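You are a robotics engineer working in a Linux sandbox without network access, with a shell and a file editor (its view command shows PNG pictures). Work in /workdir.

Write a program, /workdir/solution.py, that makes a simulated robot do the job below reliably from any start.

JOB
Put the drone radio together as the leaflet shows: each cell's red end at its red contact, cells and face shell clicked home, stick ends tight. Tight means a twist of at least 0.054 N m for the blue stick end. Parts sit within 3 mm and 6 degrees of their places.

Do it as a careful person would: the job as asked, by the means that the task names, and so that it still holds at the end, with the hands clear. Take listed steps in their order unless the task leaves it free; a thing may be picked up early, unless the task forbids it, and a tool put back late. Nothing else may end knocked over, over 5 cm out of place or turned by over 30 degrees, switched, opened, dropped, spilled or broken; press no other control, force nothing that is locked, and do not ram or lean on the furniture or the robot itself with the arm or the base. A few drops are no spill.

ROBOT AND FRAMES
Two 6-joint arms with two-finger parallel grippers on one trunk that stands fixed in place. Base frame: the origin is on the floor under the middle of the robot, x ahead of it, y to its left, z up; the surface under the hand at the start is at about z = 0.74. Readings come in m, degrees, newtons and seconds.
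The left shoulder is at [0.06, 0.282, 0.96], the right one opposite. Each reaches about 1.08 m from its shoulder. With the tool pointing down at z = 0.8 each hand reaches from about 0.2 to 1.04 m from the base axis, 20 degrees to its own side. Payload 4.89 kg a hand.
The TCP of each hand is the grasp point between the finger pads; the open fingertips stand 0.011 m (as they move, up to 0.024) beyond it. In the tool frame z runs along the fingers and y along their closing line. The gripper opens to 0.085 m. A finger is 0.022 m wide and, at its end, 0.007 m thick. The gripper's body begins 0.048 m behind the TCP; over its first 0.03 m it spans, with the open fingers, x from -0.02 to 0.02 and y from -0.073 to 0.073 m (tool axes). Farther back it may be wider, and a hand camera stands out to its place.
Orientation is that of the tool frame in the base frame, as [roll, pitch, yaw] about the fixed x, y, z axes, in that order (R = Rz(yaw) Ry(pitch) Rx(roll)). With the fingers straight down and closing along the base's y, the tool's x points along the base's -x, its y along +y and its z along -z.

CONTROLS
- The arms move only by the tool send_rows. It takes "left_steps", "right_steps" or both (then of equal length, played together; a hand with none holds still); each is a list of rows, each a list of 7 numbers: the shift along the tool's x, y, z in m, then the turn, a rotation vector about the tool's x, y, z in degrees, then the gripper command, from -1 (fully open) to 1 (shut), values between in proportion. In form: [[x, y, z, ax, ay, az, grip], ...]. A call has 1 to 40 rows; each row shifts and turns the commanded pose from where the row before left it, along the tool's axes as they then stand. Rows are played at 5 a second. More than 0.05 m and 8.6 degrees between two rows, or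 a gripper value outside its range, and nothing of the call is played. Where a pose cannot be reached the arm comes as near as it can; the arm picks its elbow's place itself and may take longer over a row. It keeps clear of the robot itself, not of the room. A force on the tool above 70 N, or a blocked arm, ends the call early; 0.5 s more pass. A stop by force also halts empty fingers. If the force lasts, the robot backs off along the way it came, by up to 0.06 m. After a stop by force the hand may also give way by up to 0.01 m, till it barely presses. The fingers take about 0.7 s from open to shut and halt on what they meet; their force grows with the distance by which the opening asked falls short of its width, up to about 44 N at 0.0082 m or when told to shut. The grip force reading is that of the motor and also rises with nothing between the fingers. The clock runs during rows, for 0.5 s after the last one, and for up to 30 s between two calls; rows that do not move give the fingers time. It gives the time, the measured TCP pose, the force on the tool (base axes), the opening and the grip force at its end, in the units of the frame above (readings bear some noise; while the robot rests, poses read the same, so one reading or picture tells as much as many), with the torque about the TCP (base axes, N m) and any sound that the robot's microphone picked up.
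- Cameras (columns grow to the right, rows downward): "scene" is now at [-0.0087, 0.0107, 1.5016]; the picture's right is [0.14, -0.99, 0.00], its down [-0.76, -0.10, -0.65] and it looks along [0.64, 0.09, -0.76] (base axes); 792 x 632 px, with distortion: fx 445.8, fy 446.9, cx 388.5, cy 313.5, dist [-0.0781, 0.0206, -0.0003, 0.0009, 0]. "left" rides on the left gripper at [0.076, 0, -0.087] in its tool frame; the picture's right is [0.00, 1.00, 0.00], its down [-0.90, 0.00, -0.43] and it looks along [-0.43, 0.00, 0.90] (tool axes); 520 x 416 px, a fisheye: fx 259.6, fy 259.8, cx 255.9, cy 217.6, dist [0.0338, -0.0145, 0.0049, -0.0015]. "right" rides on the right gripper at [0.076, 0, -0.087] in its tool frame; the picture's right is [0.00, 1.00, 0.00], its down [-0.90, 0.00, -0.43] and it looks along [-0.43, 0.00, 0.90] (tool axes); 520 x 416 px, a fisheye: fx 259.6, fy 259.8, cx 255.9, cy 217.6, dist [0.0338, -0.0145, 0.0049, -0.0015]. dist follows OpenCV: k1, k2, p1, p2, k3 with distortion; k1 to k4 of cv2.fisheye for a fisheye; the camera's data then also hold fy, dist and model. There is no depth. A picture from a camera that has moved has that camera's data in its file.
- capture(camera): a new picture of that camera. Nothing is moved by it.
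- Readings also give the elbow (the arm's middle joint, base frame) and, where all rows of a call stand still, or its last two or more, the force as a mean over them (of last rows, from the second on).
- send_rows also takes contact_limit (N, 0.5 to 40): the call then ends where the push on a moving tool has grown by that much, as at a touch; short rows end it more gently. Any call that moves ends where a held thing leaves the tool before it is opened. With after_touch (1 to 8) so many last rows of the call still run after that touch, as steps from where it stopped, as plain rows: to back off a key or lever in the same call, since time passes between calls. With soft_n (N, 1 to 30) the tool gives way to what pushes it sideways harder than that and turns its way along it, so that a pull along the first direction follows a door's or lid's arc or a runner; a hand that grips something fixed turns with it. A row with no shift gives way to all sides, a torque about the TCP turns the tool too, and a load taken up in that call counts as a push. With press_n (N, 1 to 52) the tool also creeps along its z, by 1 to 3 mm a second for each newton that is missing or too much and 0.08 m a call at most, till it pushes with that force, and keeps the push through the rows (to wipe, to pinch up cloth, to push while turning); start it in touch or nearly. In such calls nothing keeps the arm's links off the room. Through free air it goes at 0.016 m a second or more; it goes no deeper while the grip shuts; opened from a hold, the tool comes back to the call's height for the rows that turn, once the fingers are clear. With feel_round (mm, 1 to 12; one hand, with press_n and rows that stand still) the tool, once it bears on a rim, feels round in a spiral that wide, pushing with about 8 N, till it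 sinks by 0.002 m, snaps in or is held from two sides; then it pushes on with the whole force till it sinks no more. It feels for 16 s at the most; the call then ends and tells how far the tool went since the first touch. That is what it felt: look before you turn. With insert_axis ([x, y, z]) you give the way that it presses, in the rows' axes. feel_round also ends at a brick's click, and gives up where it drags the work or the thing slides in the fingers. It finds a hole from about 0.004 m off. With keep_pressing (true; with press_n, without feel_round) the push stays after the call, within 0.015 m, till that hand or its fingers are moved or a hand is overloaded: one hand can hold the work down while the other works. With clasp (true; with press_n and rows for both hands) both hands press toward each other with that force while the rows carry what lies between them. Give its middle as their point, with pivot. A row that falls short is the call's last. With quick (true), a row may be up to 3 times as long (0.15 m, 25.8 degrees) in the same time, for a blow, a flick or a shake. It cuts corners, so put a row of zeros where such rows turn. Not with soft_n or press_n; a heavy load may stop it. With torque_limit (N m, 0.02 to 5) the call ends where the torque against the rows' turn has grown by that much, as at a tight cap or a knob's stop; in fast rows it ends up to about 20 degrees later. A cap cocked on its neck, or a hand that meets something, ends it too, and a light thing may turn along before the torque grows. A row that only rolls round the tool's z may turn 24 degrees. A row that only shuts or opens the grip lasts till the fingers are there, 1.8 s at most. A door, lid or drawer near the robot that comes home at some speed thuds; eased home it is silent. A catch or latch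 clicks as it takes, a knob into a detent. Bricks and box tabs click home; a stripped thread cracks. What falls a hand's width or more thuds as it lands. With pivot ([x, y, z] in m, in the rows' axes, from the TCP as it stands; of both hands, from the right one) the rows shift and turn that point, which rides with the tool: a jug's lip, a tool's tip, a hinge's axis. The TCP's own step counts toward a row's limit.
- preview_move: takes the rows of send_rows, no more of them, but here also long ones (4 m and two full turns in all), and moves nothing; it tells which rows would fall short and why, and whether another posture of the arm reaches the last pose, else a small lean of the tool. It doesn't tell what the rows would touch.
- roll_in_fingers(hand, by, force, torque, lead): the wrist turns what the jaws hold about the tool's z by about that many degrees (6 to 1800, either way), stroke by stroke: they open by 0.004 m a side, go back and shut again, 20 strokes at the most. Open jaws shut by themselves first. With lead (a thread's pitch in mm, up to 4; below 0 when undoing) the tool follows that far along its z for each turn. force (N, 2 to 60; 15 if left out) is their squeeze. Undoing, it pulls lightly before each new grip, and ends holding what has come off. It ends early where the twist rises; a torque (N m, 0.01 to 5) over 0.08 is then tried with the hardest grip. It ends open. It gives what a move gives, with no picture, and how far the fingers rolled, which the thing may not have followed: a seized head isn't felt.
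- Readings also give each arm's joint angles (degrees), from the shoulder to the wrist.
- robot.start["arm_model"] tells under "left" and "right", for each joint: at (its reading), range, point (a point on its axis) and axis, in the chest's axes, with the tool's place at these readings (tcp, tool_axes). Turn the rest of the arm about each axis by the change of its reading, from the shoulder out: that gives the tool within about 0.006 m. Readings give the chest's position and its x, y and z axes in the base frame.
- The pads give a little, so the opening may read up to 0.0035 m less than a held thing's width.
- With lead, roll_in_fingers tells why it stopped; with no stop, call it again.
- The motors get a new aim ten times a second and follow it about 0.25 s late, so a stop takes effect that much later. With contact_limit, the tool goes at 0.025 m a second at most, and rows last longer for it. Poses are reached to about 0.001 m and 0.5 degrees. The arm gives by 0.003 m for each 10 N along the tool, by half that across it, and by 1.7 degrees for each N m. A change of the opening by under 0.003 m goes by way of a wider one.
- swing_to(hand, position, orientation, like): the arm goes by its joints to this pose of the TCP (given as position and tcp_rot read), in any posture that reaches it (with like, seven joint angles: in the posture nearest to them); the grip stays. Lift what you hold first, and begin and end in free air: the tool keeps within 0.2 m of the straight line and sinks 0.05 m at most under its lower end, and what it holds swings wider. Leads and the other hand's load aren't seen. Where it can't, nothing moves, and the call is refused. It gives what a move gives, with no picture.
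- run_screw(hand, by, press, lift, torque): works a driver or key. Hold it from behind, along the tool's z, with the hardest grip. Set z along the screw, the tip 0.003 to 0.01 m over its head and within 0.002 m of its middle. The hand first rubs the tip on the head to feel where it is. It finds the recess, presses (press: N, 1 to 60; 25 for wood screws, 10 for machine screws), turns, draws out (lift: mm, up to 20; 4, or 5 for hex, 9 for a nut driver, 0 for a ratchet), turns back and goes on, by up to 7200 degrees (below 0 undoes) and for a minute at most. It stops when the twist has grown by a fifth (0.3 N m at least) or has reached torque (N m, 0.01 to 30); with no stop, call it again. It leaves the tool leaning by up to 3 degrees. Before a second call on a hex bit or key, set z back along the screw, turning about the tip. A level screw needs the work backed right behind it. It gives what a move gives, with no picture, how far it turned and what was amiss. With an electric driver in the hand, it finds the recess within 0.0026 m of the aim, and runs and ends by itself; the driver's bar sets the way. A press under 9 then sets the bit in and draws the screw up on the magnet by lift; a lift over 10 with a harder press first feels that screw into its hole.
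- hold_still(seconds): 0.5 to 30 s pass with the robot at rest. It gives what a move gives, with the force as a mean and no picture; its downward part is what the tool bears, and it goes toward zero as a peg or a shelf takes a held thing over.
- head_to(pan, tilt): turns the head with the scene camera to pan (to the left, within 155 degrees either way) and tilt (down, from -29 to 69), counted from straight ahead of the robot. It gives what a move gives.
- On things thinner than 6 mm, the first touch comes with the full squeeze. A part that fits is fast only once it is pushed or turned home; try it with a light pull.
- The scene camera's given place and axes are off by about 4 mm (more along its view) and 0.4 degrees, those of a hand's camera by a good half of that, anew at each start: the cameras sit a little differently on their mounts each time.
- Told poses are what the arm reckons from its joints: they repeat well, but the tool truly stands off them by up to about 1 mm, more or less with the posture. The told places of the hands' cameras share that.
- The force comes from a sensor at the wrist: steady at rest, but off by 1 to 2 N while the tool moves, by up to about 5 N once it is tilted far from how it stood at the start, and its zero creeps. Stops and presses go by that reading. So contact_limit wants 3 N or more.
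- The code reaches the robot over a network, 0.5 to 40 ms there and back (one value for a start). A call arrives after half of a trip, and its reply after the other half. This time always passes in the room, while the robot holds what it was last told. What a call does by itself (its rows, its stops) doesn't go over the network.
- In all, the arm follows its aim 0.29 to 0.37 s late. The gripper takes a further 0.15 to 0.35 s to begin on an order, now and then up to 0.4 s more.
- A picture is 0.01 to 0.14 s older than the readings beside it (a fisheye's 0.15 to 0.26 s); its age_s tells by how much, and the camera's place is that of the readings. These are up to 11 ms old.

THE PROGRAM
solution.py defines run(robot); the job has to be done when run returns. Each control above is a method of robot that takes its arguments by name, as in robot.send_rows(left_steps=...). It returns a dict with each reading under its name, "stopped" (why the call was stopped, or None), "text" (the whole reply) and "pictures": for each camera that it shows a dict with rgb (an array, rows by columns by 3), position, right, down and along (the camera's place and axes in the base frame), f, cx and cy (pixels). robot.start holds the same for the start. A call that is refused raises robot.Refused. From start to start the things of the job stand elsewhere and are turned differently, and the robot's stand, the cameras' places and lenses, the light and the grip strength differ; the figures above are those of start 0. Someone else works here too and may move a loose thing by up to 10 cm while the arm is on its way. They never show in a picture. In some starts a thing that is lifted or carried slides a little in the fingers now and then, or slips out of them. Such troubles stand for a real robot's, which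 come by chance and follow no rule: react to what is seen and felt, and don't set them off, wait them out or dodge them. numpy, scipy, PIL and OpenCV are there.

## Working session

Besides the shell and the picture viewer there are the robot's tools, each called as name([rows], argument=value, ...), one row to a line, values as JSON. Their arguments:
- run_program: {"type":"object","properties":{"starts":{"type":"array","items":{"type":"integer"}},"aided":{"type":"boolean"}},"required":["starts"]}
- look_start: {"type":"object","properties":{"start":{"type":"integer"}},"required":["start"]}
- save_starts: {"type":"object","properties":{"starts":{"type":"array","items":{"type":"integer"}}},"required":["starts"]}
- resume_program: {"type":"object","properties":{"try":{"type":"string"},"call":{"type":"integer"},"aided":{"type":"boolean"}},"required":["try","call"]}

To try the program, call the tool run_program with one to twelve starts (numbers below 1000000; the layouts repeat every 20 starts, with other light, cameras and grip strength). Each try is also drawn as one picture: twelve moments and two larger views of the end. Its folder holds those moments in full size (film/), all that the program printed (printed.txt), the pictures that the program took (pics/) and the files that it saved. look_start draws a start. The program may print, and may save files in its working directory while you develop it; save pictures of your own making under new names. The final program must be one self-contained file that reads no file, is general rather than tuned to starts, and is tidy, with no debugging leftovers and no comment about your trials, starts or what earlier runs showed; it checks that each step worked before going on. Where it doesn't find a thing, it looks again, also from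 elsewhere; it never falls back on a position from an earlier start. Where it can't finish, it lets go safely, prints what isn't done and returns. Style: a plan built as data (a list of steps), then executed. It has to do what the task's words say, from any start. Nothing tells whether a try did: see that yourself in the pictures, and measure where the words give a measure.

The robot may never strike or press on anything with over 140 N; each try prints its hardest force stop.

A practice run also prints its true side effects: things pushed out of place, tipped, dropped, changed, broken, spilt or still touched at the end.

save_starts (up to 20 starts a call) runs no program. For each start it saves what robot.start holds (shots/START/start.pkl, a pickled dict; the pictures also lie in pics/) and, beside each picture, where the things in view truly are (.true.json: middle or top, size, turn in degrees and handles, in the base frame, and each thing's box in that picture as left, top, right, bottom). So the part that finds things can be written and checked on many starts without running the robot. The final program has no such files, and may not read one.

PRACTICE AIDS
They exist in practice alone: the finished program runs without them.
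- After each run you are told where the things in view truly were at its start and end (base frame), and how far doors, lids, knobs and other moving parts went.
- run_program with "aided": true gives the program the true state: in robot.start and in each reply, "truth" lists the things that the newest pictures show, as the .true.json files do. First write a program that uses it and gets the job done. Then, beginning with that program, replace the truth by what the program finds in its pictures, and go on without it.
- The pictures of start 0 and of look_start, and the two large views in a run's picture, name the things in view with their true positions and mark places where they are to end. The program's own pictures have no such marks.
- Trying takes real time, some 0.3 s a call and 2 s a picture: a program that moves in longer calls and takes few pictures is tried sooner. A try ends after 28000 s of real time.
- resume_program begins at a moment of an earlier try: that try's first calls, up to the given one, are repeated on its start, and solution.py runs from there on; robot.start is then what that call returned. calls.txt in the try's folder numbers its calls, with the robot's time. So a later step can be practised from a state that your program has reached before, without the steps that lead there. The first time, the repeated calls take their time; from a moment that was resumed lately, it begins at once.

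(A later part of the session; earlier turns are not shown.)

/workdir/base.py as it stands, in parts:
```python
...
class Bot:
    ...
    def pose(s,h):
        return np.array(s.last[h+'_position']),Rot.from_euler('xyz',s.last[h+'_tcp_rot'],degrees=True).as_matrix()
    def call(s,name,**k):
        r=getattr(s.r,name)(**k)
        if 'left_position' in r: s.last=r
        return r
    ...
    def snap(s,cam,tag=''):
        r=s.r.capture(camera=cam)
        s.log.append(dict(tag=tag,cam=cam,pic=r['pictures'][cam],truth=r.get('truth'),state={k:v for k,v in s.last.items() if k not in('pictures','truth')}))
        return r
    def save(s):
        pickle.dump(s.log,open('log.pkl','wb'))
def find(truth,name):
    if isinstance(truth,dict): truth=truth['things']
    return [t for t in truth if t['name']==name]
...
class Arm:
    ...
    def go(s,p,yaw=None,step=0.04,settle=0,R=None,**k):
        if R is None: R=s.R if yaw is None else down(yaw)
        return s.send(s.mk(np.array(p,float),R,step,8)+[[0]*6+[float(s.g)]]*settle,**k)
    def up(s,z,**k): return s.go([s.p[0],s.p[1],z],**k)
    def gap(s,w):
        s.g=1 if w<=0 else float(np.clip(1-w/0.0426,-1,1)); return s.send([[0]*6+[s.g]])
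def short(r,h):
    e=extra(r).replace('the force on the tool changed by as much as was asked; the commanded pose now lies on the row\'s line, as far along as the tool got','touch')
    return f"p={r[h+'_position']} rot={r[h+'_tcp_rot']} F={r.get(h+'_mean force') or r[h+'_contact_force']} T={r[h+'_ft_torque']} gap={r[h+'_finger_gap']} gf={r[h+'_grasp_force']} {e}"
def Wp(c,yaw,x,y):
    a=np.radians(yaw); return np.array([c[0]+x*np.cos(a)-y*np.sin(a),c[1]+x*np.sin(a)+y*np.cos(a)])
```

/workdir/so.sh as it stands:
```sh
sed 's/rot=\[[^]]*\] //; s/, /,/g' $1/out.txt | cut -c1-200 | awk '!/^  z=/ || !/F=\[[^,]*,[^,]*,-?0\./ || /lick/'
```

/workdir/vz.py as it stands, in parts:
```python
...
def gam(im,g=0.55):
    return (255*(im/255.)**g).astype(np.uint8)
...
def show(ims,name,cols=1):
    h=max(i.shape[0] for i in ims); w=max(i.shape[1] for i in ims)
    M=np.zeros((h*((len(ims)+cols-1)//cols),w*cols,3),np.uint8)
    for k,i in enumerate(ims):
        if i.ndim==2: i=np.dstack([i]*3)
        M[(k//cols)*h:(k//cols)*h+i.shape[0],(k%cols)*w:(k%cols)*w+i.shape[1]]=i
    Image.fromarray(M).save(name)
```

```bash
cd /workdir; sh so.sh runs/007_start20
```

```text
{'name': 'lithium cell','centre': [0.596,-0.033,0.749],'size': [0.065,0.018,0.018],'yaw': -73.0,'tilt': 0,'foot_top_z': [0.74,0.758]}
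down p=[0.5957,-0.0333,0.7662] F=[-0.4,-0.1,0.4] T=[0.01,-0.07,0.01] gap=0.0352 gf=0.0 
shut p=[0.5957,-0.0333,0.7663] F=[-0.47,-0.3,0.45] T=[0.05,-0.05,0.01] gap=0.0179 gf=29.4 
lifted p=[0.5964,-0.033,0.8295] F=[-0.21,-0.09,-0.81] T=[0.01,-0.03,-0.01] gap=0.0179 gf=29.6 
  z=0.7800 p=[0.6195,0.1334,0.781] F=[-0.21,0.54,2.1] T=[-0.03,-0.02,0.0] gap=0.0179 gf=30.0 
  z=0.7790 p=[0.6194,0.1334,0.7801] F=[-0.48,0.45,3.83] T=[0.04,-0.02,-0.01] gap=0.0179 gf=29.7 
  z=0.7780 p=[0.6196,0.1334,0.7795] F=[-0.54,0.22,4.64] T=[-0.01,-0.04,-0.05] gap=0.0179 gf=29.6 
  z=0.7770 p=[0.6196,0.1334,0.7792] F=[-0.7,0.48,5.42] T=[0.01,-0.16,0.01] gap=0.0179 gf=30.0 
  z=0.7760 p=[0.6198,0.1334,0.7775] F=[-0.33,0.42,5.11] T=[0.02,-0.15,0.03] gap=0.0179 gf=30.1 
  z=0.7750 p=[0.6195,0.1334,0.7765] F=[-0.39,0.36,5.41] T=[0.01,-0.05,0.02] gap=0.0179 gf=29.9 
  z=0.7740 p=[0.6196,0.1334,0.7757] F=[-0.27,0.2,5.37] T=[0.03,-0.07,0.0] gap=0.0179 gf=29.3 heard: snap
  z=0.7730 p=[0.6196,0.1332,0.7746] F=[-0.51,0.23,4.98] T=[0.03,-0.12,0.0] gap=0.0179 gf=30.2 
  z=0.7720 p=[0.6196,0.1332,0.7743] F=[-0.73,0.46,6.23] T=[0.01,0.06,-0.01] gap=0.0179 gf=29.4 
  z=0.7710 p=[0.6197,0.1332,0.7743] F=[-1.34,0.61,8.76] T=[0.02,0.01,0.02] gap=0.0179 gf=29.9 
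  z=0.7700 p=[0.6197,0.1331,0.7742] F=[-1.82,0.64,11.15] T=[0.05,0.02,0.0] gap=0.0179 gf=29.9 
  z=0.7690 p=[0.6198,0.1331,0.7741] F=[-2.41,0.91,13.32] T=[0.03,0.11,0.03] gap=0.0179 gf=29.5 
  z=0.7680 p=[0.6199,0.1329,0.7741] F=[-3.06,1.14,15.29] T=[0.02,0.1,0.0] gap=0.0179 gf=29.6 
  z=0.7670 p=[0.6197,0.1332,0.774] F=[-3.37,-0.68,17.44] T=[-0.03,0.0,0.0] gap=0.0179 gf=30.2 
  z=0.7660 p=[0.6198,0.1332,0.774] F=[-4.1,-0.62,19.72] T=[-0.01,0.04,-0.01] gap=0.0179 gf=30.0 
  z=0.7650 p=[0.6199,0.1331,0.7739] F=[-2.84,1.68,21.8] T=[0.06,0.04,-0.02] gap=0.0179 gf=29.9 
  z=0.7640 p=[0.6202,0.1333,0.7735] F=[-2.59,-0.16,22.94] T=[0.01,-0.02,-0.01] gap=0.0176 gf=29.5 
  z=0.7630 p=[0.6206,0.133,0.7719] F=[-1.94,-0.99,21.5] T=[-0.02,-0.04,0.01] gap=0.0176 gf=29.6 
  z=0.7620 p=[0.6206,0.133,0.7717] F=[-2.56,-0.51,23.54] T=[-0.02,-0.01,0.0] gap=0.0176 gf=29.6 
  z=0.7610 p=[0.6207,0.133,0.7715] F=[-2.66,-0.62,23.91] T=[0.02,-0.02,0.0] gap=0.0176 gf=30.0 
  z=0.7600 p=[0.6208,0.1331,0.7701] F=[-2.28,-0.69,23.72] T=[-0.01,-0.03,0.0] gap=0.0176 gf=29.4 
  z=0.7590 p=[0.6208,0.1332,0.7692] F=[-2.26,-0.71,23.87] T=[0.01,-0.03,0.01] gap=0.0173 gf=29.7 
  z=0.7580 p=[0.6209,0.1331,0.7679] F=[-2.24,-0.67,23.91] T=[0.02,-0.01,0.0] gap=0.0173 gf=30.0 
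  z=0.7570 p=[0.6208,0.1334,0.7678] F=[-3.84,0.39,26.81] T=[0.16,0.74,0.04] gap=0.0173 gf=29.8 
open p=[0.6196,0.1339,0.7679] F=[-0.07,-0.09,0.44] T=[0.0,-0.01,0.01] gap=0.0262 gf=0.1 
{'name': 'lithium cell','centre': [0.62,0.135,0.757],'size': [0.065,0.018,0.018],'yaw': -177.0,'tilt': 11,'foot_top_z': [0.746,0.767]}
{'name': 'lithium cell','centre': [0.517,0.072,0.757],'size': [0.065,0.018,0.018],'yaw': 82.0,'tilt': 3,'foot_top_z': [0.748,0.766]}
down p=[0.5163,0.0722,0.774] F=[-0.4,0.0,0.5] T=[0.01,-0.06,0.01] gap=0.0355 gf=0.0 
shut p=[0.5162,0.0722,0.7741] F=[-0.41,-0.08,0.52] T=[0.05,-0.06,0.0] gap=0.0179 gf=30.0 
lifted p=[0.5173,0.072,0.8302] F=[-0.45,-0.12,-0.53] T=[0.05,-0.06,0.0] gap=0.0179 gf=29.7 
  z=0.7810 p=[0.6994,0.1376,0.7817] F=[-0.41,0.54,1.77] T=[0.03,-0.02,0.0] gap=0.0176 gf=29.9 
  z=0.7800 p=[0.6994,0.1376,0.7813] F=[-0.2,0.39,2.58] T=[0.02,-0.06,0.04] gap=0.0176 gf=30.1 
  z=0.7790 p=[0.6995,0.138,0.7808] F=[-0.5,0.71,4.02] T=[0.01,-0.04,0.05] gap=0.0176 gf=29.8 
  z=0.7780 p=[0.6995,0.138,0.7804] F=[-0.75,0.49,4.7] T=[0.05,-0.07,-0.04] gap=0.0176 gf=29.7 
  z=0.7770 p=[0.6993,0.1378,0.7798] F=[-1.13,0.55,6.18] T=[0.02,-0.02,0.07] gap=0.0176 gf=29.5 
  z=0.7760 p=[0.6995,0.1377,0.7784] F=[-0.87,0.52,5.21] T=[0.03,-0.03,0.0] gap=0.0176 gf=29.4 
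  z=0.7750 p=[0.6997,0.1379,0.7771] F=[-1.01,0.44,5.29] T=[0.04,-0.03,0.01] gap=0.0176 gf=29.8 
  z=0.7740 p=[0.6996,0.1377,0.7758] F=[-0.94,0.4,5.39] T=[0.03,-0.06,0.01] gap=0.0176 gf=29.7 heard: snap
  z=0.7730 p=[0.6998,0.1375,0.7752] F=[-0.88,0.38,5.21] T=[0.02,-0.01,0.01] gap=0.0176 gf=29.9 
  z=0.7720 p=[0.6998,0.1375,0.7749] F=[-1.32,0.38,7.71] T=[0.08,-0.04,0.0] gap=0.0176 gf=29.7 
  z=0.7710 p=[0.6999,0.1374,0.7748] F=[-2.32,0.65,10.1] T=[0.03,-0.02,-0.01] gap=0.0176 gf=29.6 
  z=0.7700 p=[0.7,0.1373,0.7748] F=[-2.97,1.05,11.82] T=[0.05,0.11,-0.03] gap=0.0176 gf=29.8 
  z=0.7690 p=[0.7001,0.1373,0.7747] F=[-3.71,1.33,13.97] T=[-0.01,-0.03,-0.02] gap=0.0176 gf=30.3 
  z=0.7680 p=[0.7002,0.1372,0.7747] F=[-3.55,1.38,14.26] T=[0.01,-0.03,-0.01] gap=0.0176 gf=30.0 
  z=0.7670 p=[0.7001,0.1371,0.7747] F=[-1.85,1.49,15.74] T=[-0.04,-0.04,-0.02] gap=0.0176 gf=30.1 
  z=0.7660 p=[0.7002,0.1371,0.7747] F=[-2.03,1.86,17.9] T=[-0.03,0.02,-0.03] gap=0.0176 gf=29.8 
  z=0.7650 p=[0.7003,0.1375,0.7746] F=[-2.6,2.04,20.06] T=[-0.02,0.0,-0.02] gap=0.0176 gf=29.6 
  z=0.7640 p=[0.7004,0.1374,0.7746] F=[-3.25,2.18,22.21] T=[0.04,0.02,-0.02] gap=0.0176 gf=30.1 
  z=0.7630 p=[0.7006,0.1373,0.7743] F=[-3.62,2.47,24.04] T=[0.01,0.01,-0.02] gap=0.0176 gf=29.9 
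  z=0.7620 p=[0.7005,0.1372,0.773] F=[-3.22,2.37,24.1] T=[0.01,-0.02,-0.02] gap=0.0176 gf=29.6 
  z=0.7610 p=[0.7006,0.1371,0.7715] F=[-2.99,2.3,24.42] T=[0.04,-0.02,-0.03] gap=0.0176 gf=30.0 
  z=0.7600 p=[0.7008,0.1371,0.7711] F=[-3.12,2.25,24.42] T=[0.04,0.01,-0.03] gap=0.0176 gf=29.8 
  z=0.7590 p=[0.7009,0.137,0.7697] F=[-2.6,-0.21,24.26] T=[-0.05,-0.02,-0.03] gap=0.0176 gf=30.1 
  z=0.7580 p=[0.7012,0.1369,0.7688] F=[-0.82,1.94,24.37] T=[0.04,-0.08,-0.03] gap=0.0176 gf=29.4 
  z=0.7570 p=[0.7012,0.1368,0.7686] F=[-0.86,1.83,24.38] T=[0.03,-0.07,-0.02] gap=0.0173 gf=29.6 
  z=0.7560 p=[0.7006,0.1371,0.768] F=[-1.05,-0.35,24.89] T=[0.11,0.13,-0.07] gap=0.0173 gf=30.1 
  z=0.7550 p=[0.7002,0.1372,0.7679] F=[-4.73,2.43,29.01] T=[0.06,0.1,-0.04] gap=0.0173 gf=29.9 
open p=[0.6992,0.1371,0.768] F=[-0.09,0.13,0.58] T=[-0.03,-0.03,-0.01] gap=0.0262 gf=0.0 
{'name': 'lithium cell','centre': [0.698,0.139,0.757],'size': [0.065,0.018,0.018],'yaw': -176.0,'tilt': 11,'foot_top_z': [0.746,0.767]}
{'name': 'stick gimbal','centre': [0.704,-0.019,0.762],'size': [0.04,0.04,0.045],'yaw': -87.0,'tilt': 0,'foot_top_z': [0.74,0.785]}
down p=[0.704,-0.0189,0.7721] F=[-0.2,0.1,-0.2] T=[-0.01,-0.05,0.01] gap=0.0605 gf=0.1 
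shut p=[0.704,-0.0189,0.7724] F=[-0.05,0.04,-0.13] T=[0.02,0.0,0.0] gap=0.04 gf=29.8 
lifted p=[0.7039,-0.0188,0.8301] F=[-0.42,0.05,-0.86] T=[0.01,-0.04,0.0] gap=0.04 gf=29.4 
  z=0.7820 p=[0.6145,0.0805,0.783] F=[-1.16,0.23,2.29] T=[0.04,-0.07,0.04] gap=0.04 gf=29.5 
  z=0.7810 p=[0.614,0.0806,0.7826] F=[-1.81,0.7,4.63] T=[0.04,-0.08,0.06] gap=0.04 gf=30.0 
  z=0.7800 p=[0.6138,0.0808,0.7824] F=[-1.81,0.71,4.83] T=[0.06,-0.08,0.06] gap=0.04 gf=29.0 
  z=0.7790 p=[0.6137,0.0809,0.7821] F=[-2.44,1.0,6.9] T=[0.08,-0.11,0.07] gap=0.04 gf=30.0 
  z=0.7760 p=[0.6139,0.0801,0.7765] F=[-0.3,0.16,1.74] T=[0.03,-0.03,0.01] gap=0.04 gf=29.7 
  z=0.7750 p=[0.6139,0.0801,0.7765] F=[-0.14,0.14,2.79] T=[0.0,-0.03,0.0] gap=0.04 gf=29.7 
  z=0.7740 p=[0.6139,0.0801,0.7764] F=[-0.61,0.48,5.25] T=[-0.04,-0.01,0.0] gap=0.04 gf=29.8 
  z=0.7730 p=[0.614,0.0801,0.7764] F=[-1.25,0.77,7.42] T=[-0.01,0.0,0.01] gap=0.04 gf=30.1 
  z=0.7720 p=[0.6141,0.08,0.7764] F=[-1.87,1.03,9.85] T=[0.02,0.03,0.04] gap=0.04 gf=29.8 
open p=[0.6142,0.0806,0.7767] F=[-0.5,0.25,0.3] T=[-0.02,-0.06,0.0] gap=0.048 gf=0.1 
{'name': 'stick gimbal','centre': [0.614,0.08,0.766],'size': [0.04,0.04,0.045],'yaw': -87.0,'tilt': 0,'foot_top_z': [0.744,0.789]}
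{'name': 'stick gimbal','centre': [0.682,-0.222,0.762],'size': [0.04,0.04,0.045],'yaw': 78.0,'tilt': 0,'foot_top_z': [0.74,0.785]}
down p=[0.6821,-0.2217,0.7726] F=[-0.4,0.0,0.5] T=[-0.01,-0.06,-0.01] gap=0.0602 gf=0.1 
shut p=[0.6821,-0.2217,0.7728] F=[-0.32,-0.15,0.44] T=[0.01,-0.06,-0.01] gap=0.04 gf=29.7 
lifted p=[0.6822,-0.2217,0.8295] F=[-0.55,-0.21,-0.68] T=[0.07,-0.04,-0.02] gap=0.04 gf=29.2 
  z=0.7830 p=[0.7101,0.0849,0.783] F=[0.02,1.07,1.38] T=[-0.02,-0.05,0.03] gap=0.04 gf=29.2 
  z=0.7820 p=[0.7099,0.085,0.7827] F=[-0.01,1.28,1.86] T=[-0.02,-0.06,0.03] gap=0.04 gf=30.5 
  z=0.7810 p=[0.71,0.085,0.7804] F=[-0.31,0.77,1.08] T=[0.0,0.01,0.0] gap=0.04 gf=30.1 
  z=0.7760 p=[0.7099,0.0852,0.7769] F=[-0.4,0.58,2.29] T=[-0.09,0.03,0.02] gap=0.04 gf=30.2 
  z=0.7750 p=[0.7099,0.0852,0.7768] F=[-0.9,0.83,4.77] T=[-0.04,0.0,0.03] gap=0.04 gf=29.9 
  z=0.7740 p=[0.71,0.0852,0.7768] F=[-1.52,1.01,6.78] T=[-0.06,0.0,0.04] gap=0.04 gf=29.8 
  z=0.7730 p=[0.71,0.0851,0.7768] F=[-2.11,1.23,8.89] T=[-0.09,0.02,0.04] gap=0.04 gf=29.4 
  z=0.7720 p=[0.7101,0.085,0.7767] F=[-2.73,1.45,10.98] T=[-0.08,0.04,0.05] gap=0.04 gf=29.5 
open p=[0.7101,0.085,0.7769] F=[-0.19,0.21,0.46] T=[-0.03,-0.04,0.0] gap=0.048 gf=0.1 
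{'name': 'stick gimbal','centre': [0.71,0.084,0.766],'size': [0.04,0.04,0.045],'yaw': 93.0,'tilt': 0,'foot_top_z': [0.744,0.789]}
{'name': 'radio face shell','centre': [0.624,0.272,0.757],'size': [0.17,0.118,0.034],'yaw': -5.0,'tilt': 0,'foot_top_z': [0.74,0.774]}
down p=[0.6236,0.272,0.7856] F=[-0.1,0.1,0.1] T=[-0.02,-0.01,0.01] gap=0.0301 gf=0.1 
shut p=[0.6236,0.272,0.7857] F=[-0.16,0.05,0.38] T=[-0.05,-0.04,-0.01] gap=0.0122 gf=30.0 
lifted p=[0.6237,0.2721,0.8303] F=[-0.49,-0.09,-0.66] T=[-0.01,-0.09,-0.01] gap=0.0 gf=23.8 
DROP 207.5 [0.624,0.2724,0.83]
```

```bash
cd /workdir; tail -18 runs/007_start20/calls.txt | tr '\n' ';'; cat base.py > solution.py; cat >> solution.py <<'E'
def run(robot):
    b=Bot(robot); h='left'
    if 'left_position' not in robot.start: b.last=robot.hold_still(seconds=0.5)
    a=Arm(b,h); a.g=1-0.03/0.0426
    out=open('out.txt','w')
    def pr(t,r=None): print(t,short(r or b.last,h),file=out,flush=True)
    def tr(name): return find(robot.capture(camera=h)['truth'],name)
    pr('start')
    try:
        a.go([0.6237,0.2718,0.82],84.7)
        a.up(0.7857,step=0.01,settle=1); pr('down'); a.gap(0); pr('shut'); b.snap(h,'shut')
        for z in (0.788,0.792,0.80,0.81,0.83):
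            a.up(z,step=0.01,settle=2); pr(f'up {z}'); print(tr('radio face shell'),file=out)
        b.snap(h,'held')
        t=tr('radio back shell')[0]; print(t,file=out)
        c=np.array([0.66117,0.10447])+[-0.0003,-0.0005]
        a.up(0.84); a.go([0.64,0.19,0.84],0); a.go([*c,0.84],-177.28+90); a.up(0.818,step=0.01,settle=1); b.snap(h,'over')
        for z in np.arange(0.808,0.775,-0.001):
            r=a.up(z,settle=2); pr(f'  z={z:.4f}')
            if r[h+'_contact_force'][2]>28 or r['stopped']: break
        a.up(b.pose(h)[0][2]+0.0003); b.snap(h,'in')
        a.gap(0.03); pr('open'); a.up(0.85,step=0.02); a.gap(0.085); b.snap(h,'after'); print(tr('radio face shell'),file=out)
    except Drop: print('DROP',b.last['time'],b.last['left_position'],file=out,flush=True)
    b.save()
E
```

```text
189 195.1 s capture;190 195.2 s capture;191 195.2 s capture;192 195.2 s capture;193 195.2 s capture;194 196.1 s send_rows;195 198.9 s send_rows;196 200.5 s send_rows;197 201.3 s send_rows;198 201.3 s capture;199 201.3 s capture;200 202.2 s send_rows;201 202.2 s capture;202 203.8 s send_rows;203 205.2 s send_rows;204 206.8 s send_rows;205 206.8 s capture;206 207.5 s send_rows;
```

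resume_program(try="007_start20", call=200, aided=true)

```text
start 20: the program ran to its end; ended at 213 s after 17 calls; force stops 0; side effects: none; picture: runs/008_start20/film.png
truly, at the start (base frame, m): radio back shell middle [0.662, 0.094, 0.751], turned -177.0 degrees; stick gimbal middle [0.682, -0.222, 0.762], turned 78.0 degrees; stick gimbal middle [0.704, -0.019, 0.762], turned -87.0 degrees; lithium cell middle [0.517, 0.072, 0.757], turned 82.0 degrees; lithium cell middle [0.596, -0.033, 0.749], turned -73.0 degrees; radio face shell middle [0.624, 0.272, 0.757], turned -5.0 degrees; blue stick end middle [0.664, -0.077, 0.749], turned -37.0 degrees; blue stick end middle [0.742, -0.082, 0.749], turned -132.0 degrees; red plug middle [0.62, -0.272, 0.746], turned 180.0 degrees; cell rest middle [0.509, 0.021, 0.749], turned -98.0 degrees; blue plug middle [0.565, -0.317, 0.746], turned 180.0 degrees; yellow plug middle [0.675, -0.33, 0.746], turned 180.0 degrees; green plug middle [0.51, -0.28, 0.746], turned 180.0 degrees; peg block middle [0.67, -0.135, 0.747], turned -90.0 degrees; purple spacer middle [0.588, 0.511, 0.763], turned -90.0 degrees; purple spacer middle [0.638, 0.511, 0.763], turned -90.0 degrees
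truly, at the end (base frame, m): radio back shell middle [0.661, 0.093, 0.751], turned -177.0 degrees; stick gimbal middle [0.71, 0.084, 0.766], turned 93.0 degrees; stick gimbal middle [0.614, 0.079, 0.766], turned -87.0 degrees; lithium cell middle [0.699, 0.137, 0.757], turned -177.0 degrees; lithium cell middle [0.619, 0.133, 0.757], turned -177.0 degrees; radio face shell middle [0.629, 0.272, 0.757], turned -11.0 degrees; blue stick end middle [0.664, -0.077, 0.749], turned -37.0 degrees; blue stick end middle [0.742, -0.082, 0.749], turned -132.0 degrees; purple spacer middle [0.638, 0.511, 0.763], turned -90.0 degrees; purple spacer middle [0.588, 0.511, 0.763], turned -90.0 degrees; purple spacer middle [0.688, 0.511, 0.763], turned -90.0 degrees; purple spacer middle [0.738, 0.511, 0.763], turned -90.0 degrees; peg board middle [0.688, 0.535, 0.747], turned -90.0 degrees; cell rest middle [0.509, 0.021, 0.749], turned -98.0 degrees; brass thumb nut middle [0.638, 0.559, 0.753], turned -90.0 degrees; brass thumb nut middle [0.588, 0.559, 0.753], turned -90.0 degrees
```

```bash
cd /workdir; sh so.sh runs/008*
```

```text
start p=[0.6237,0.272,0.8198] F=[-0.09,-0.12,0.19] T=[0.04,0.0,0.01] gap=0.0301 gf=0.0 
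down p=[0.6241,0.2719,0.7862] F=[0.0,0.2,0.3] T=[-0.03,-0.01,-0.01] gap=0.0301 gf=0.1 
shut p=[0.6241,0.2719,0.7862] F=[-0.16,0.19,0.44] T=[0.0,0.04,0.01] gap=0.0122 gf=29.7 
up 0.788 p=[0.6241,0.2721,0.7881] F=[-0.28,-0.05,-1.3] T=[0.0,-0.05,-0.01] gap=0.0122 gf=30.0 
[{'name': 'radio face shell','centre': [0.624,0.272,0.759],'size': [0.17,0.118,0.034],'yaw': -5.0,'tilt': 0,'foot_top_z': [0.742,0.776]}]
up 0.792 p=[0.6239,0.2723,0.7926] F=[-0.24,0.03,-1.2] T=[0.01,-0.06,-0.01] gap=0.0122 gf=29.7 
[{'name': 'radio face shell','centre': [0.624,0.272,0.763],'size': [0.17,0.118,0.034],'yaw': -5.0,'tilt': 0,'foot_top_z': [0.746,0.78]}]
up 0.8 p=[0.6238,0.2721,0.8001] F=[-0.06,0.07,-1.31] T=[-0.02,-0.02,-0.01] gap=0.0122 gf=30.1 
[{'name': 'radio face shell','centre': [0.624,0.272,0.771],'size': [0.17,0.118,0.034],'yaw': -5.0,'tilt': 0,'foot_top_z': [0.754,0.788]}]
up 0.81 p=[0.6237,0.2723,0.8102] F=[-0.29,0.02,-1.31] T=[0.04,-0.05,-0.01] gap=0.0122 gf=29.4 
[{'name': 'radio face shell','centre': [0.624,0.272,0.781],'size': [0.17,0.118,0.034],'yaw': -5.0,'tilt': 0,'foot_top_z': [0.764,0.798]}]
up 0.83 p=[0.624,0.2721,0.8308] F=[-0.53,0.25,-0.63] T=[-0.05,-0.09,-0.02] gap=0.0 gf=24.2 
[{'name': 'radio face shell','centre': [0.629,0.272,0.757],'size': [0.17,0.118,0.034],'yaw': -11.0,'tilt': 0,'foot_top_z': [0.74,0.774]}]
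{'name': 'radio back shell','centre': [0.661,0.093,0.751],'size': [0.17,0.139,0.022],'yaw': -177.0,'tilt': 0,'foot_top_z': [0.74,0.762]}
DROP 212.9 [0.6242,0.2722,0.8304]
```

```bash
cd /workdir; cat base.py > solution.py; cat >> solution.py <<'E'
def run(robot):
    b=Bot(robot); h='left'
    if 'left_position' not in robot.start: b.last=robot.hold_still(seconds=0.5)
    a=Arm(b,h); a.g=1-0.03/0.0426
    out=open('out.txt','w')
    def pr(t,r=None): print(t,short(r or b.last,h),file=out,flush=True)
    def tr(name): return find(robot.capture(camera=h)['truth'],name)
    pr('start')
    for k in range(4):
      try:
        a.gap(0.03); a.up(0.83)
        t=tr('radio face shell')[0]; print(t,file=out)
        a.go([*t['centre'][:2],0.82],t['yaw']+90)
        a.up(0.7857,step=0.01,settle=1); pr('down'); a.gap(0); pr('shut'); b.snap(h,'shut')
        a.up(0.84,step=0.02,settle=2); pr('up')
        b.snap(h,'held')
        t=tr('radio back shell')[0]; print(t,file=out)
        c=np.array([0.66117,0.10447])+[-0.0003,-0.0005]
        a.go([0.64,0.19,0.84],0); a.go([*c,0.84],-177.28+90); a.up(0.818,step=0.01,settle=1); b.snap(h,'over'); print(tr('radio face shell'),file=out)
        for z in np.arange(0.808,0.775,-0.001):
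            r=a.up(z,settle=2); pr(f'  z={z:.4f}')
            if r[h+'_contact_force'][2]>22 or r['stopped']: break
        a.up(b.pose(h)[0][2]+0.0003); b.snap(h,'in')
        a.gap(0.03); pr('open'); a.up(0.85,step=0.02); a.gap(0.085); b.snap(h,'after'); print(tr('radio face shell'),file=out)
        break
      except Drop: print('DROP',b.last['time'],b.last['left_position'],file=out,flush=True)
    b.save()
E
```

```text
(no output)
```

resume_program(try="007_start20", call=200, aided=true)

```text
start 20: the program ran to its end; ended at 228 s after 28 calls; force stops 0; side effects: none; picture: runs/009_start20/film.png
truly, at the start (base frame, m): radio back shell middle [0.662, 0.094, 0.751], turned -177.0 degrees; stick gimbal middle [0.682, -0.222, 0.762], turned 78.0 degrees; stick gimbal middle [0.704, -0.019, 0.762], turned -87.0 degrees; lithium cell middle [0.517, 0.072, 0.757], turned 82.0 degrees; lithium cell middle [0.596, -0.033, 0.749], turned -73.0 degrees; radio face shell middle [0.624, 0.272, 0.757], turned -5.0 degrees; blue stick end middle [0.664, -0.077, 0.749], turned -37.0 degrees; blue stick end middle [0.742, -0.082, 0.749], turned -132.0 degrees; red plug middle [0.62, -0.272, 0.746], turned 180.0 degrees; cell rest middle [0.509, 0.021, 0.749], turned -98.0 degrees; blue plug middle [0.565, -0.317, 0.746], turned 180.0 degrees; yellow plug middle [0.675, -0.33, 0.746], turned 180.0 degrees; green plug middle [0.51, -0.28, 0.746], turned 180.0 degrees; peg block middle [0.67, -0.135, 0.747], turned -90.0 degrees; purple spacer middle [0.588, 0.511, 0.763], turned -90.0 degrees; purple spacer middle [0.638, 0.511, 0.763], turned -90.0 degrees
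truly, at the end (base frame, m): radio back shell middle [0.653, 0.089, 0.751], turned -175.0 degrees; stick gimbal middle [0.702, 0.081, 0.766], turned 94.0 degrees; stick gimbal middle [0.594, 0.072, 0.768], turned -85.0 degrees; lithium cell middle [0.61, 0.127, 0.757], turned -175.0 degrees; radio face shell middle [0.66, 0.103, 0.781], turned -177.0 degrees; blue stick end middle [0.664, -0.077, 0.749], turned -37.0 degrees; blue stick end middle [0.742, -0.082, 0.749], turned -132.0 degrees; cell rest middle [0.509, 0.021, 0.749], turned -98.0 degrees; radio leaflet middle [0.882, 0.013, 0.873], turned -95.0 degrees; peg block middle [0.67, -0.135, 0.747], turned -90.0 degrees; blue plug middle [0.565, -0.317, 0.746], turned 180.0 degrees; green plug middle [0.51, -0.28, 0.746], turned 180.0 degrees; red plug middle [0.62, -0.272, 0.746], turned 180.0 degrees; yellow plug middle [0.675, -0.33, 0.746], turned 180.0 degrees; purple spacer middle [0.638, 0.511, 0.763], turned -90.0 degrees; purple spacer middle [0.688, 0.511, 0.763], turned -90.0 degrees
```

```bash
cd /workdir; sh so.sh runs/009*
```

```text
start p=[0.6237,0.272,0.8198] F=[-0.09,-0.12,0.19] T=[0.04,0.0,0.01] gap=0.0301 gf=0.0 
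{'name': 'radio face shell','centre': [0.624,0.272,0.757],'size': [0.17,0.118,0.034],'yaw': -5.0,'tilt': 0,'foot_top_z': [0.74,0.774]}
down p=[0.6241,0.272,0.7859] F=[-0.4,-0.4,0.0] T=[0.05,-0.06,-0.01] gap=0.0301 gf=0.1 
shut p=[0.624,0.272,0.7859] F=[-0.3,-0.3,-0.04] T=[-0.03,-0.06,0.01] gap=0.0122 gf=29.8 
up p=[0.6243,0.2722,0.8402] F=[-0.55,0.03,-1.16] T=[-0.01,-0.05,-0.01] gap=0.0122 gf=29.7 
{'name': 'radio back shell','centre': [0.661,0.093,0.751],'size': [0.17,0.139,0.022],'yaw': -177.0,'tilt': 0,'foot_top_z': [0.74,0.762]}
[{'name': 'radio face shell','centre': [0.66,0.102,0.784],'size': [0.17,0.118,0.034],'yaw': -177.0,'tilt': 5,'foot_top_z': [0.758,0.81]}]
  z=0.8080 p=[0.6618,0.1039,0.8152] F=[-2.36,1.16,15.08] T=[0.07,0.19,-0.13] gap=0.0125 gf=30.1 
  z=0.8070 p=[0.6623,0.1035,0.8151] F=[-2.63,1.08,17.6] T=[0.06,0.14,-0.17] gap=0.0125 gf=30.2 
  z=0.8060 p=[0.6627,0.1031,0.8143] F=[-0.25,-2.1,18.01] T=[0.02,0.1,-0.15] gap=0.0125 gf=30.3 
  z=0.8050 p=[0.6631,0.1029,0.8141] F=[-0.73,-1.44,18.81] T=[0.08,0.02,-0.08] gap=0.0125 gf=29.7 
  z=0.8040 p=[0.6633,0.103,0.8142] F=[-1.78,-2.65,21.19] T=[-0.1,0.07,-0.12] gap=0.0125 gf=29.4 
  z=0.8030 p=[0.6633,0.103,0.8141] F=[0.02,-0.31,23.2] T=[0.03,0.11,-0.08] gap=0.0125 gf=30.3 
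open p=[0.6615,0.1043,0.8141] F=[-0.15,-0.48,0.17] T=[0.04,-0.03,0.0] gap=0.0294 gf=0.1 
[{'name': 'radio face shell','centre': [0.66,0.103,0.781],'size': [0.17,0.118,0.034],'yaw': -177.0,'tilt': 7,'foot_top_z': [0.753,0.808]}]
```

```bash
cd /workdir; python3 -c "
from vz import *
L=pickle.load(open('runs/009_start20/log.pkl','rb'))
for l in L: print(l['tag'],[(t['name'][6:10],t['centre'],t['yaw'],t['tilt']) for t in l['truth'] if 'shell' in t['name'] or 'gimb' in t['name']])
show([gam(l['pic']['rgb'],0.8) for l in L[:3]],'v/a.png',3)
"; cat runs/009_start20/calls.txt | tr '\n' ';' | tail -c 700
```

```text
shut [('back', [0.661, 0.093, 0.751], -177.0, 0), ('gimb', [0.71, 0.084, 0.766], 93.0, 0), ('gimb', [0.614, 0.079, 0.766], -87.0, 0), ('face', [0.624, 0.272, 0.757], -5.0, 0)]
held [('back', [0.661, 0.093, 0.751], -177.0, 0), ('gimb', [0.71, 0.084, 0.766], 93.0, 0), ('gimb', [0.614, 0.079, 0.766], -87.0, 0), ('face', [0.624, 0.272, 0.811], -5.0, 0)]
over [('back', [0.654, 0.087, 0.751], -176.0, 0), ('gimb', [0.703, 0.079, 0.766], 94.0, 0), ('gimb', [0.593, 0.072, 0.768], -85.0, 80), ('face', [0.66, 0.102, 0.784], -177.0, 5)]
in [('back', [0.653, 0.088, 0.751], -175.0, 0), ('gimb', [0.702, 0.081, 0.766], 94.0, 0), ('gimb', [0.594, 0.072, 0.768], -85.0, 81), ('face', [0.66, 0.103, 0.781], -177.0, 7)]
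after [('back', [0.653, 0.089, 0.751], -175.0, 0), ('gimb', [0.702, 0.081, 0.766], 94.0, 0), ('gimb', [0.594, 0.072, 0.768], -85.0, 81), ('face', [0.66, 0.103, 0.781], -177.0, 7)]
200.5 s send_rows;197 201.3 s send_rows;198 201.3 s capture;199 201.3 s capture;200 202.2 s send_rows;201 203.0 s send_rows;202 203.8 s send_rows;203 203.8 s capture;204 204.6 s send_rows;205 206.2 s send_rows;206 207.7 s send_rows;207 207.7 s capture;208 209.3 s send_rows;209 209.3 s capture;210 209.3 s capture;211 212.1 s send_rows;212 214.9 s send_rows;213 216.4 s send_rows;214 216.4 s capture;215 216.4 s capture;216 217.6 s send_rows;217 218.8 s send_rows;218 220.0 s send_rows;219 221.3 s send_rows;220 222.5 s send_rows;221 223.7 s send_rows;222 224.5 s send_rows;223 224.5 s capture;224 225.7 s send_rows;225 226.8 s send_rows;226 228.4 s send_rows;227 228.4 s capture;228 228.4 s capture;
```

View /workdir/v/a.png

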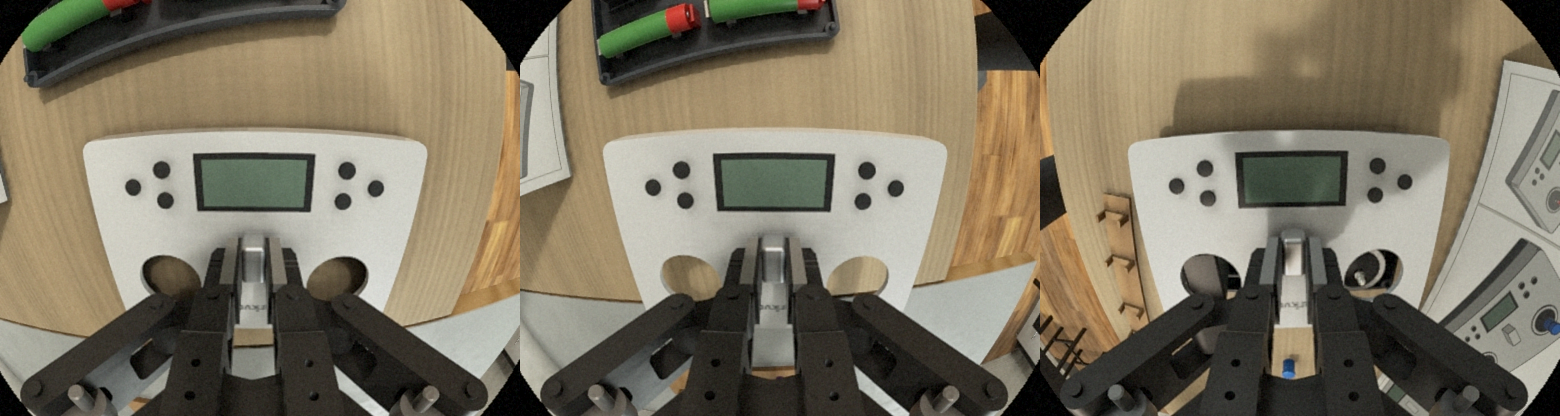

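```bash
cd /workdir; cat base.py > solution.py; cat >> solution.py <<'E'
def run(robot):
    b=Bot(robot); h='left'
    if 'left_position' not in robot.start: b.last=robot.hold_still(seconds=0.5)
    a=Arm(b,h); a.g=1
    out=open('out.txt','w')
    def pr(t,r=None): print(t,short(r or b.last,h),file=out,flush=True)
    def tr(name): return [(t['centre'],t['yaw'],t['tilt']) for t in find(robot.capture(camera=h)['truth'],name)]
    try:
        a.up(0.87)
        c=np.array([0.66117,0.10447])+[-0.0003,-0.0005]
        a.go([0.64,0.19,0.87],0); print(tr('radio face shell'),file=out);a.go([*c,0.87],-177.28+90); print(tr('radio face shell'),file=out); a.up(0.818,step=0.01,settle=1); b.snap(h,'over'); print(tr('radio face shell'),file=out)
        for z in np.arange(0.808,0.775,-0.001):
            r=a.up(z,settle=2); pr(f'  z={z:.4f}')
            if r[h+'_contact_force'][2]>22 or r['stopped']: break
        a.up(b.pose(h)[0][2]+0.0003); b.snap(h,'in')
        a.gap(0.03); pr('open'); a.up(0.85,step=0.02); a.gap(0.085); b.snap(h,'after'); print(tr('radio face shell'),file=out)
    except Drop: print('DROP',b.last['time'],b.last['left_position'],file=out,flush=True)
    b.save()
E
```

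```text
(no output)
```

resume_program(try="009_start20", call=208, aided=true)

```text
start 20: the program ran to its end; ended at 244 s after 32 calls; force stops 0; side effects: none; picture: runs/010_start20/film.png
truly, at the start (base frame, m): radio back shell middle [0.662, 0.094, 0.751], turned -177.0 degrees; stick gimbal middle [0.682, -0.222, 0.762], turned 78.0 degrees; stick gimbal middle [0.704, -0.019, 0.762], turned -87.0 degrees; lithium cell middle [0.517, 0.072, 0.757], turned 82.0 degrees; lithium cell middle [0.596, -0.033, 0.749], turned -73.0 degrees; radio face shell middle [0.624, 0.272, 0.757], turned -5.0 degrees; blue stick end middle [0.664, -0.077, 0.749], turned -37.0 degrees; blue stick end middle [0.742, -0.082, 0.749], turned -132.0 degrees; red plug middle [0.62, -0.272, 0.746], turned 180.0 degrees; cell rest middle [0.509, 0.021, 0.749], turned -98.0 degrees; blue plug middle [0.565, -0.317, 0.746], turned 180.0 degrees; yellow plug middle [0.675, -0.33, 0.746], turned 180.0 degrees; green plug middle [0.51, -0.28, 0.746], turned 180.0 degrees; peg block middle [0.67, -0.135, 0.747], turned -90.0 degrees; purple spacer middle [0.588, 0.511, 0.763], turned -90.0 degrees; purple spacer middle [0.638, 0.511, 0.763], turned -90.0 degrees
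truly, at the end (base frame, m): radio back shell middle [0.66, 0.093, 0.751], turned -177.0 degrees; stick gimbal middle [0.709, 0.084, 0.766], turned 93.0 degrees; stick gimbal middle [0.613, 0.079, 0.766], turned -87.0 degrees; radio face shell middle [0.66, 0.103, 0.775], turned -177.0 degrees; blue stick end middle [0.664, -0.077, 0.749], turned -37.0 degrees; blue stick end middle [0.742, -0.082, 0.749], turned -132.0 degrees; cell rest middle [0.509, 0.021, 0.749], turned -98.0 degrees; radio leaflet middle [0.882, 0.013, 0.873], turned -95.0 degrees; peg block middle [0.67, -0.135, 0.747], turned -90.0 degrees; blue plug middle [0.565, -0.317, 0.746], turned 180.0 degrees; green plug middle [0.51, -0.28, 0.746], turned 180.0 degrees; red plug middle [0.62, -0.272, 0.746], turned 180.0 degrees; yellow plug middle [0.675, -0.33, 0.746], turned 180.0 degrees; purple spacer middle [0.638, 0.511, 0.763], turned -90.0 degrees; purple spacer middle [0.688, 0.511, 0.763], turned -90.0 degrees; purple spacer middle [0.738, 0.511, 0.763], turned -90.0 degrees
```

```bash
cd /workdir; sh so.sh runs/010*; tail -1 runs/010*/calls.txt
```

```text
[([0.64,0.189,0.841],-90.0,0)]
[([0.66,0.102,0.841],-178.0,0)]
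[([0.66,0.103,0.789],-177.0,0)]
  z=0.8050 p=[0.6605,0.1034,0.8053] F=[-0.3,0.06,1.19] T=[0.01,-0.11,-0.01] gap=0.0122 gf=30.3 
  z=0.8040 p=[0.6606,0.1033,0.8052] F=[-0.45,0.09,3.08] T=[0.05,-0.07,-0.01] gap=0.0122 gf=29.9 
  z=0.8030 p=[0.6606,0.1033,0.8052] F=[-0.74,0.17,5.25] T=[0.13,-0.06,0.05] gap=0.0122 gf=29.9 
  z=0.8020 p=[0.6608,0.1039,0.805] F=[-0.89,-1.34,7.11] T=[0.01,0.05,0.13] gap=0.0122 gf=30.0 
  z=0.8010 p=[0.6609,0.1042,0.8048] F=[-1.61,1.07,9.26] T=[-0.1,0.12,0.11] gap=0.0122 gf=29.4 
  z=0.8000 p=[0.6608,0.1042,0.8048] F=[0.29,1.17,11.13] T=[-0.1,0.05,0.07] gap=0.0122 gf=29.9 
  z=0.7990 p=[0.661,0.1042,0.8047] F=[-2.3,1.7,13.47] T=[-0.11,0.05,0.07] gap=0.0122 gf=29.4 
  z=0.7980 p=[0.661,0.1042,0.8047] F=[-0.76,1.59,15.35] T=[-0.13,0.08,0.07] gap=0.0122 gf=29.6 
  z=0.7970 p=[0.6611,0.1041,0.8046] F=[-1.06,1.88,17.39] T=[-0.14,0.08,0.1] gap=0.0122 gf=29.8 
  z=0.7960 p=[0.6611,0.1041,0.8046] F=[-1.55,2.18,19.57] T=[-0.12,0.02,0.06] gap=0.0122 gf=29.7 
  z=0.7950 p=[0.6618,0.1041,0.803] F=[0.68,1.46,17.43] T=[-0.06,0.13,0.05] gap=0.0125 gf=29.9 
  z=0.7940 p=[0.6618,0.104,0.803] F=[1.21,1.49,18.62] T=[0.03,0.16,0.09] gap=0.0125 gf=29.9 
  z=0.7930 p=[0.6617,0.1039,0.8029] F=[0.86,1.62,20.6] T=[-0.05,0.12,0.11] gap=0.0125 gf=29.8 
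  z=0.7920 p=[0.6618,0.1038,0.8028] F=[0.17,1.54,22.52] T=[0.15,0.16,0.02] gap=0.0125 gf=29.6 
open p=[0.6602,0.1038,0.8033] F=[0.0,-0.09,0.24] T=[0.0,-0.04,0.0] gap=0.0304 gf=0.1 
[([0.66,0.103,0.775],-177.0,2)]
240 243.5 s capture
```

```bash
cd /workdir; sed -n 209,218p runs/010*/calls.txt | tr '\n' ';'; cat base.py > solution.py; cat >> solution.py <<'E'
def run(robot):
    b=Bot(robot); h='left'
    if 'left_position' not in robot.start: b.last=robot.hold_still(seconds=0.5)
    a=Arm(b,h); a.g=1
    out=open('out.txt','w')
    def pr(t,r=None): print(t,short(r or b.last,h),file=out,flush=True)
    def tr(name): return [(t['centre'],t['yaw'],t['tilt']) for t in find(robot.capture(camera=h)['truth'],name)]
    def sync(): a.p,a.R=b.pose(h)
    try:
        a.up(0.79,step=0.002,contact_limit=4); pr('touch')
        b.call('send_rows',left_steps=[[0,0,0,0,0,0,1]]*3,press_n=18,feel_round=2); pr('feel'); sync()
        print(tr('radio face shell'),tr('radio back shell'),file=out)
        a.up(b.pose(h)[0][2]+0.0003); b.snap(h,'in')
        a.gap(0.03); pr('open'); a.up(0.85,step=0.02); a.gap(0.085); b.snap(h,'after'); print(tr('radio face shell'),tr('radio back shell'),tr('stick gimbal'),file=out)
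    except Drop: print('DROP',b.last['time'],b.last['left_position'],file=out,flush=True)
    b.save()
E
```

```text
209 210.2 s send_rows;210 213.1 s send_rows;211 213.1 s capture;212 215.9 s send_rows;213 215.9 s capture;214 217.9 s send_rows;215 217.9 s capture;216 217.9 s capture;217 219.2 s send_rows;218 220.4 s send_rows;
```

resume_program(try="010_start20", call=215, aided=true)

```text
start 20: the program ran to its end; ended at 245 s after 13 calls; force stops 0; side effects: none; picture: runs/011_start20/film.png
truly, at the start (base frame, m): radio back shell middle [0.662, 0.094, 0.751], turned -177.0 degrees; stick gimbal middle [0.682, -0.222, 0.762], turned 78.0 degrees; stick gimbal middle [0.704, -0.019, 0.762], turned -87.0 degrees; lithium cell middle [0.517, 0.072, 0.757], turned 82.0 degrees; lithium cell middle [0.596, -0.033, 0.749], turned -73.0 degrees; radio face shell middle [0.624, 0.272, 0.757], turned -5.0 degrees; blue stick end middle [0.664, -0.077, 0.749], turned -37.0 degrees; blue stick end middle [0.742, -0.082, 0.749], turned -132.0 degrees; red plug middle [0.62, -0.272, 0.746], turned 180.0 degrees; cell rest middle [0.509, 0.021, 0.749], turned -98.0 degrees; blue plug middle [0.565, -0.317, 0.746], turned 180.0 degrees; yellow plug middle [0.675, -0.33, 0.746], turned 180.0 degrees; green plug middle [0.51, -0.28, 0.746], turned 180.0 degrees; peg block middle [0.67, -0.135, 0.747], turned -90.0 degrees; purple spacer middle [0.588, 0.511, 0.763], turned -90.0 degrees; purple spacer middle [0.638, 0.511, 0.763], turned -90.0 degrees
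truly, at the end (base frame, m): radio back shell middle [0.657, 0.084, 0.751], turned -177.0 degrees; stick gimbal middle [0.706, 0.075, 0.766], turned 93.0 degrees; stick gimbal middle [0.61, 0.071, 0.766], turned -87.0 degrees; lithium cell middle [0.695, 0.128, 0.757], turned -177.0 degrees; lithium cell middle [0.615, 0.124, 0.757], turned -177.0 degrees; radio face shell middle [0.624, 0.263, 0.757], turned -15.0 degrees; blue stick end middle [0.664, -0.077, 0.749], turned -37.0 degrees; blue stick end middle [0.742, -0.082, 0.749], turned -132.0 degrees; radio leaflet middle [0.882, 0.013, 0.873], turned -95.0 degrees; cell rest middle [0.509, 0.021, 0.749], turned -98.0 degrees; peg block middle [0.67, -0.135, 0.747], turned -90.0 degrees; purple spacer middle [0.688, 0.511, 0.763], turned -90.0 degrees; purple spacer middle [0.738, 0.511, 0.763], turned -90.0 degrees; purple spacer middle [0.638, 0.511, 0.763], turned -90.0 degrees; blue plug middle [0.565, -0.317, 0.746], turned 180.0 degrees; green plug middle [0.51, -0.28, 0.746], turned 180.0 degrees
```

```bash
cd /workdir; cat runs/011*/out.txt; tail -1 runs/011*/calls.txt
```

```text
touch p=[0.7057, 0.1815, 0.7902] rot=[180.0, -0.1, 135.2] F=[-0.4, -0.1, 0.6] T=[0.01, -0.08, 0.0] gap=0.0 gf=24.2 
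feel p=[0.7062, 0.181, 0.7635] rot=[179.9, 0.1, 134.5] F=[-0.51, -0.04, 7.28] T=[0.04, 0.09, 0.06] gap=0.0 gf=24.2 the left tool went since the first touch: [0.0001, -0.0002, 0.0]
[([0.624, 0.263, 0.757], -15.0, 0)] [([0.661, 0.092, 0.751], -177.0, 0)]
open p=[0.7062, 0.1811, 0.7635] rot=[179.9, 0.0, 134.9] F=[-0.58, 0.28, 0.16] T=[0.02, -0.1, 0.0] gap=0.0301 gf=0.1 
[([0.624, 0.263, 0.757], -15.0, 0)] [([0.657, 0.084, 0.751], -177.0, 0)] [([0.706, 0.075, 0.766], 93.0, 0), ([0.61, 0.071, 0.766], -87.0, 0)]
228 245.5 s capture
```

```bash
cd /workdir; cat base.py > solution.py; cat >> solution.py <<'E'
def run(robot):
    b=Bot(robot); h='left'; a=Arm(b,h)
    out=open('out.txt','w')
    def pr(t,r=None): print(t,short(r or b.last,h),file=out,flush=True)
    Arm(b,'right').go([0.45,-0.45,1.05])
    cb=[0.66117,0.10447]; yb=-177.28
    def sync(): a.p,a.R=b.pose(h)
    def truth(name,near):
        r=robot.capture(camera='scene'); r2=robot.capture(camera=h)
        T=find(r['truth'],name)+find(r2['truth'],name)
        return min(T,key=lambda t:np.linalg.norm(np.array(t['centre'][:2])-near[:2]))
    def pick(name,near,yaw,dz,w):
        t=truth(name,np.array(near)); a.up(0.85); a.go([*t['centre'][:2],0.85],yaw)
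        a.gap(w); a.up(0.82)
        t=truth(name,np.array(near)); print(t,file=out)
        a.go([*t['centre'][:2],0.82],yaw); b.snap(h,'pre '+name)
        a.up(t['centre'][2]+dz,step=0.01,settle=1); pr('down'); a.gap(0); pr('shut')
        a.up(0.85,step=0.02,settle=2); pr('lifted'); b.snap(h,'held '+name)
    try:
        for s,g,y in ((1,[0.704,-0.019],3),(-1,[0.682,-0.222],-12)):
            pick('stick gimbal',g,y,0.0107,0.06)
            xy=Wp(cb,yb,0.048*s,0.022); a.go([*xy,0.85],yb+180); a.up(0.79,step=0.02); a.up(0.773,step=0.002); pr('in'); a.up(0.7765); a.gap(0.048); a.up(0.85,step=0.02); print(truth('stick gimbal',xy),file=out)
        for s,e,mode in ((1,[0.664,-0.077],0),(-1,[0.742,-0.082],1)):
            xy=Wp(cb,yb,0.048*s,0.022)
            pick('blue stick end',e,0,0.0192,0.03)
            a.go([*xy,0.85],0); a.up(0.824,step=0.01,settle=2); b.snap(h,'over'); print(truth('blue stick end',xy),truth('stick gimbal',xy),file=out)
            if mode==0:
                for z in np.arange(0.819,0.80,-0.001):
                    r=a.up(z,settle=2); pr(f'z={z:.4f}')
                    if r[h+'_contact_force'][2]>5 or r['stopped']: break
            else:
                a.up(0.80,step=0.002,contact_limit=3); pr('touch')
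                b.call('send_rows',left_steps=[[0,0,0,0,0,0,1]]*3,press_n=6,feel_round=2); pr('feel'); sync()
            b.snap(h,'on'); print(truth('blue stick end',xy),file=out)
            for k in range(4):
                r=b.call('roll_in_fingers',hand=h,by=720,lead=0.7,force=15,torque=0.07); pr('roll'); sync(); b.snap(h,'rolled')
                print(truth('blue stick end',xy),truth('radio back shell',xy),file=out)
            a.gap(0.03); a.up(0.86,step=0.01); b.snap(h,'after')
    except Drop: print('DROP',b.last['time'],b.last['left_position'],file=out,flush=True)
    b.save()
E
```

```text
(no output)
```

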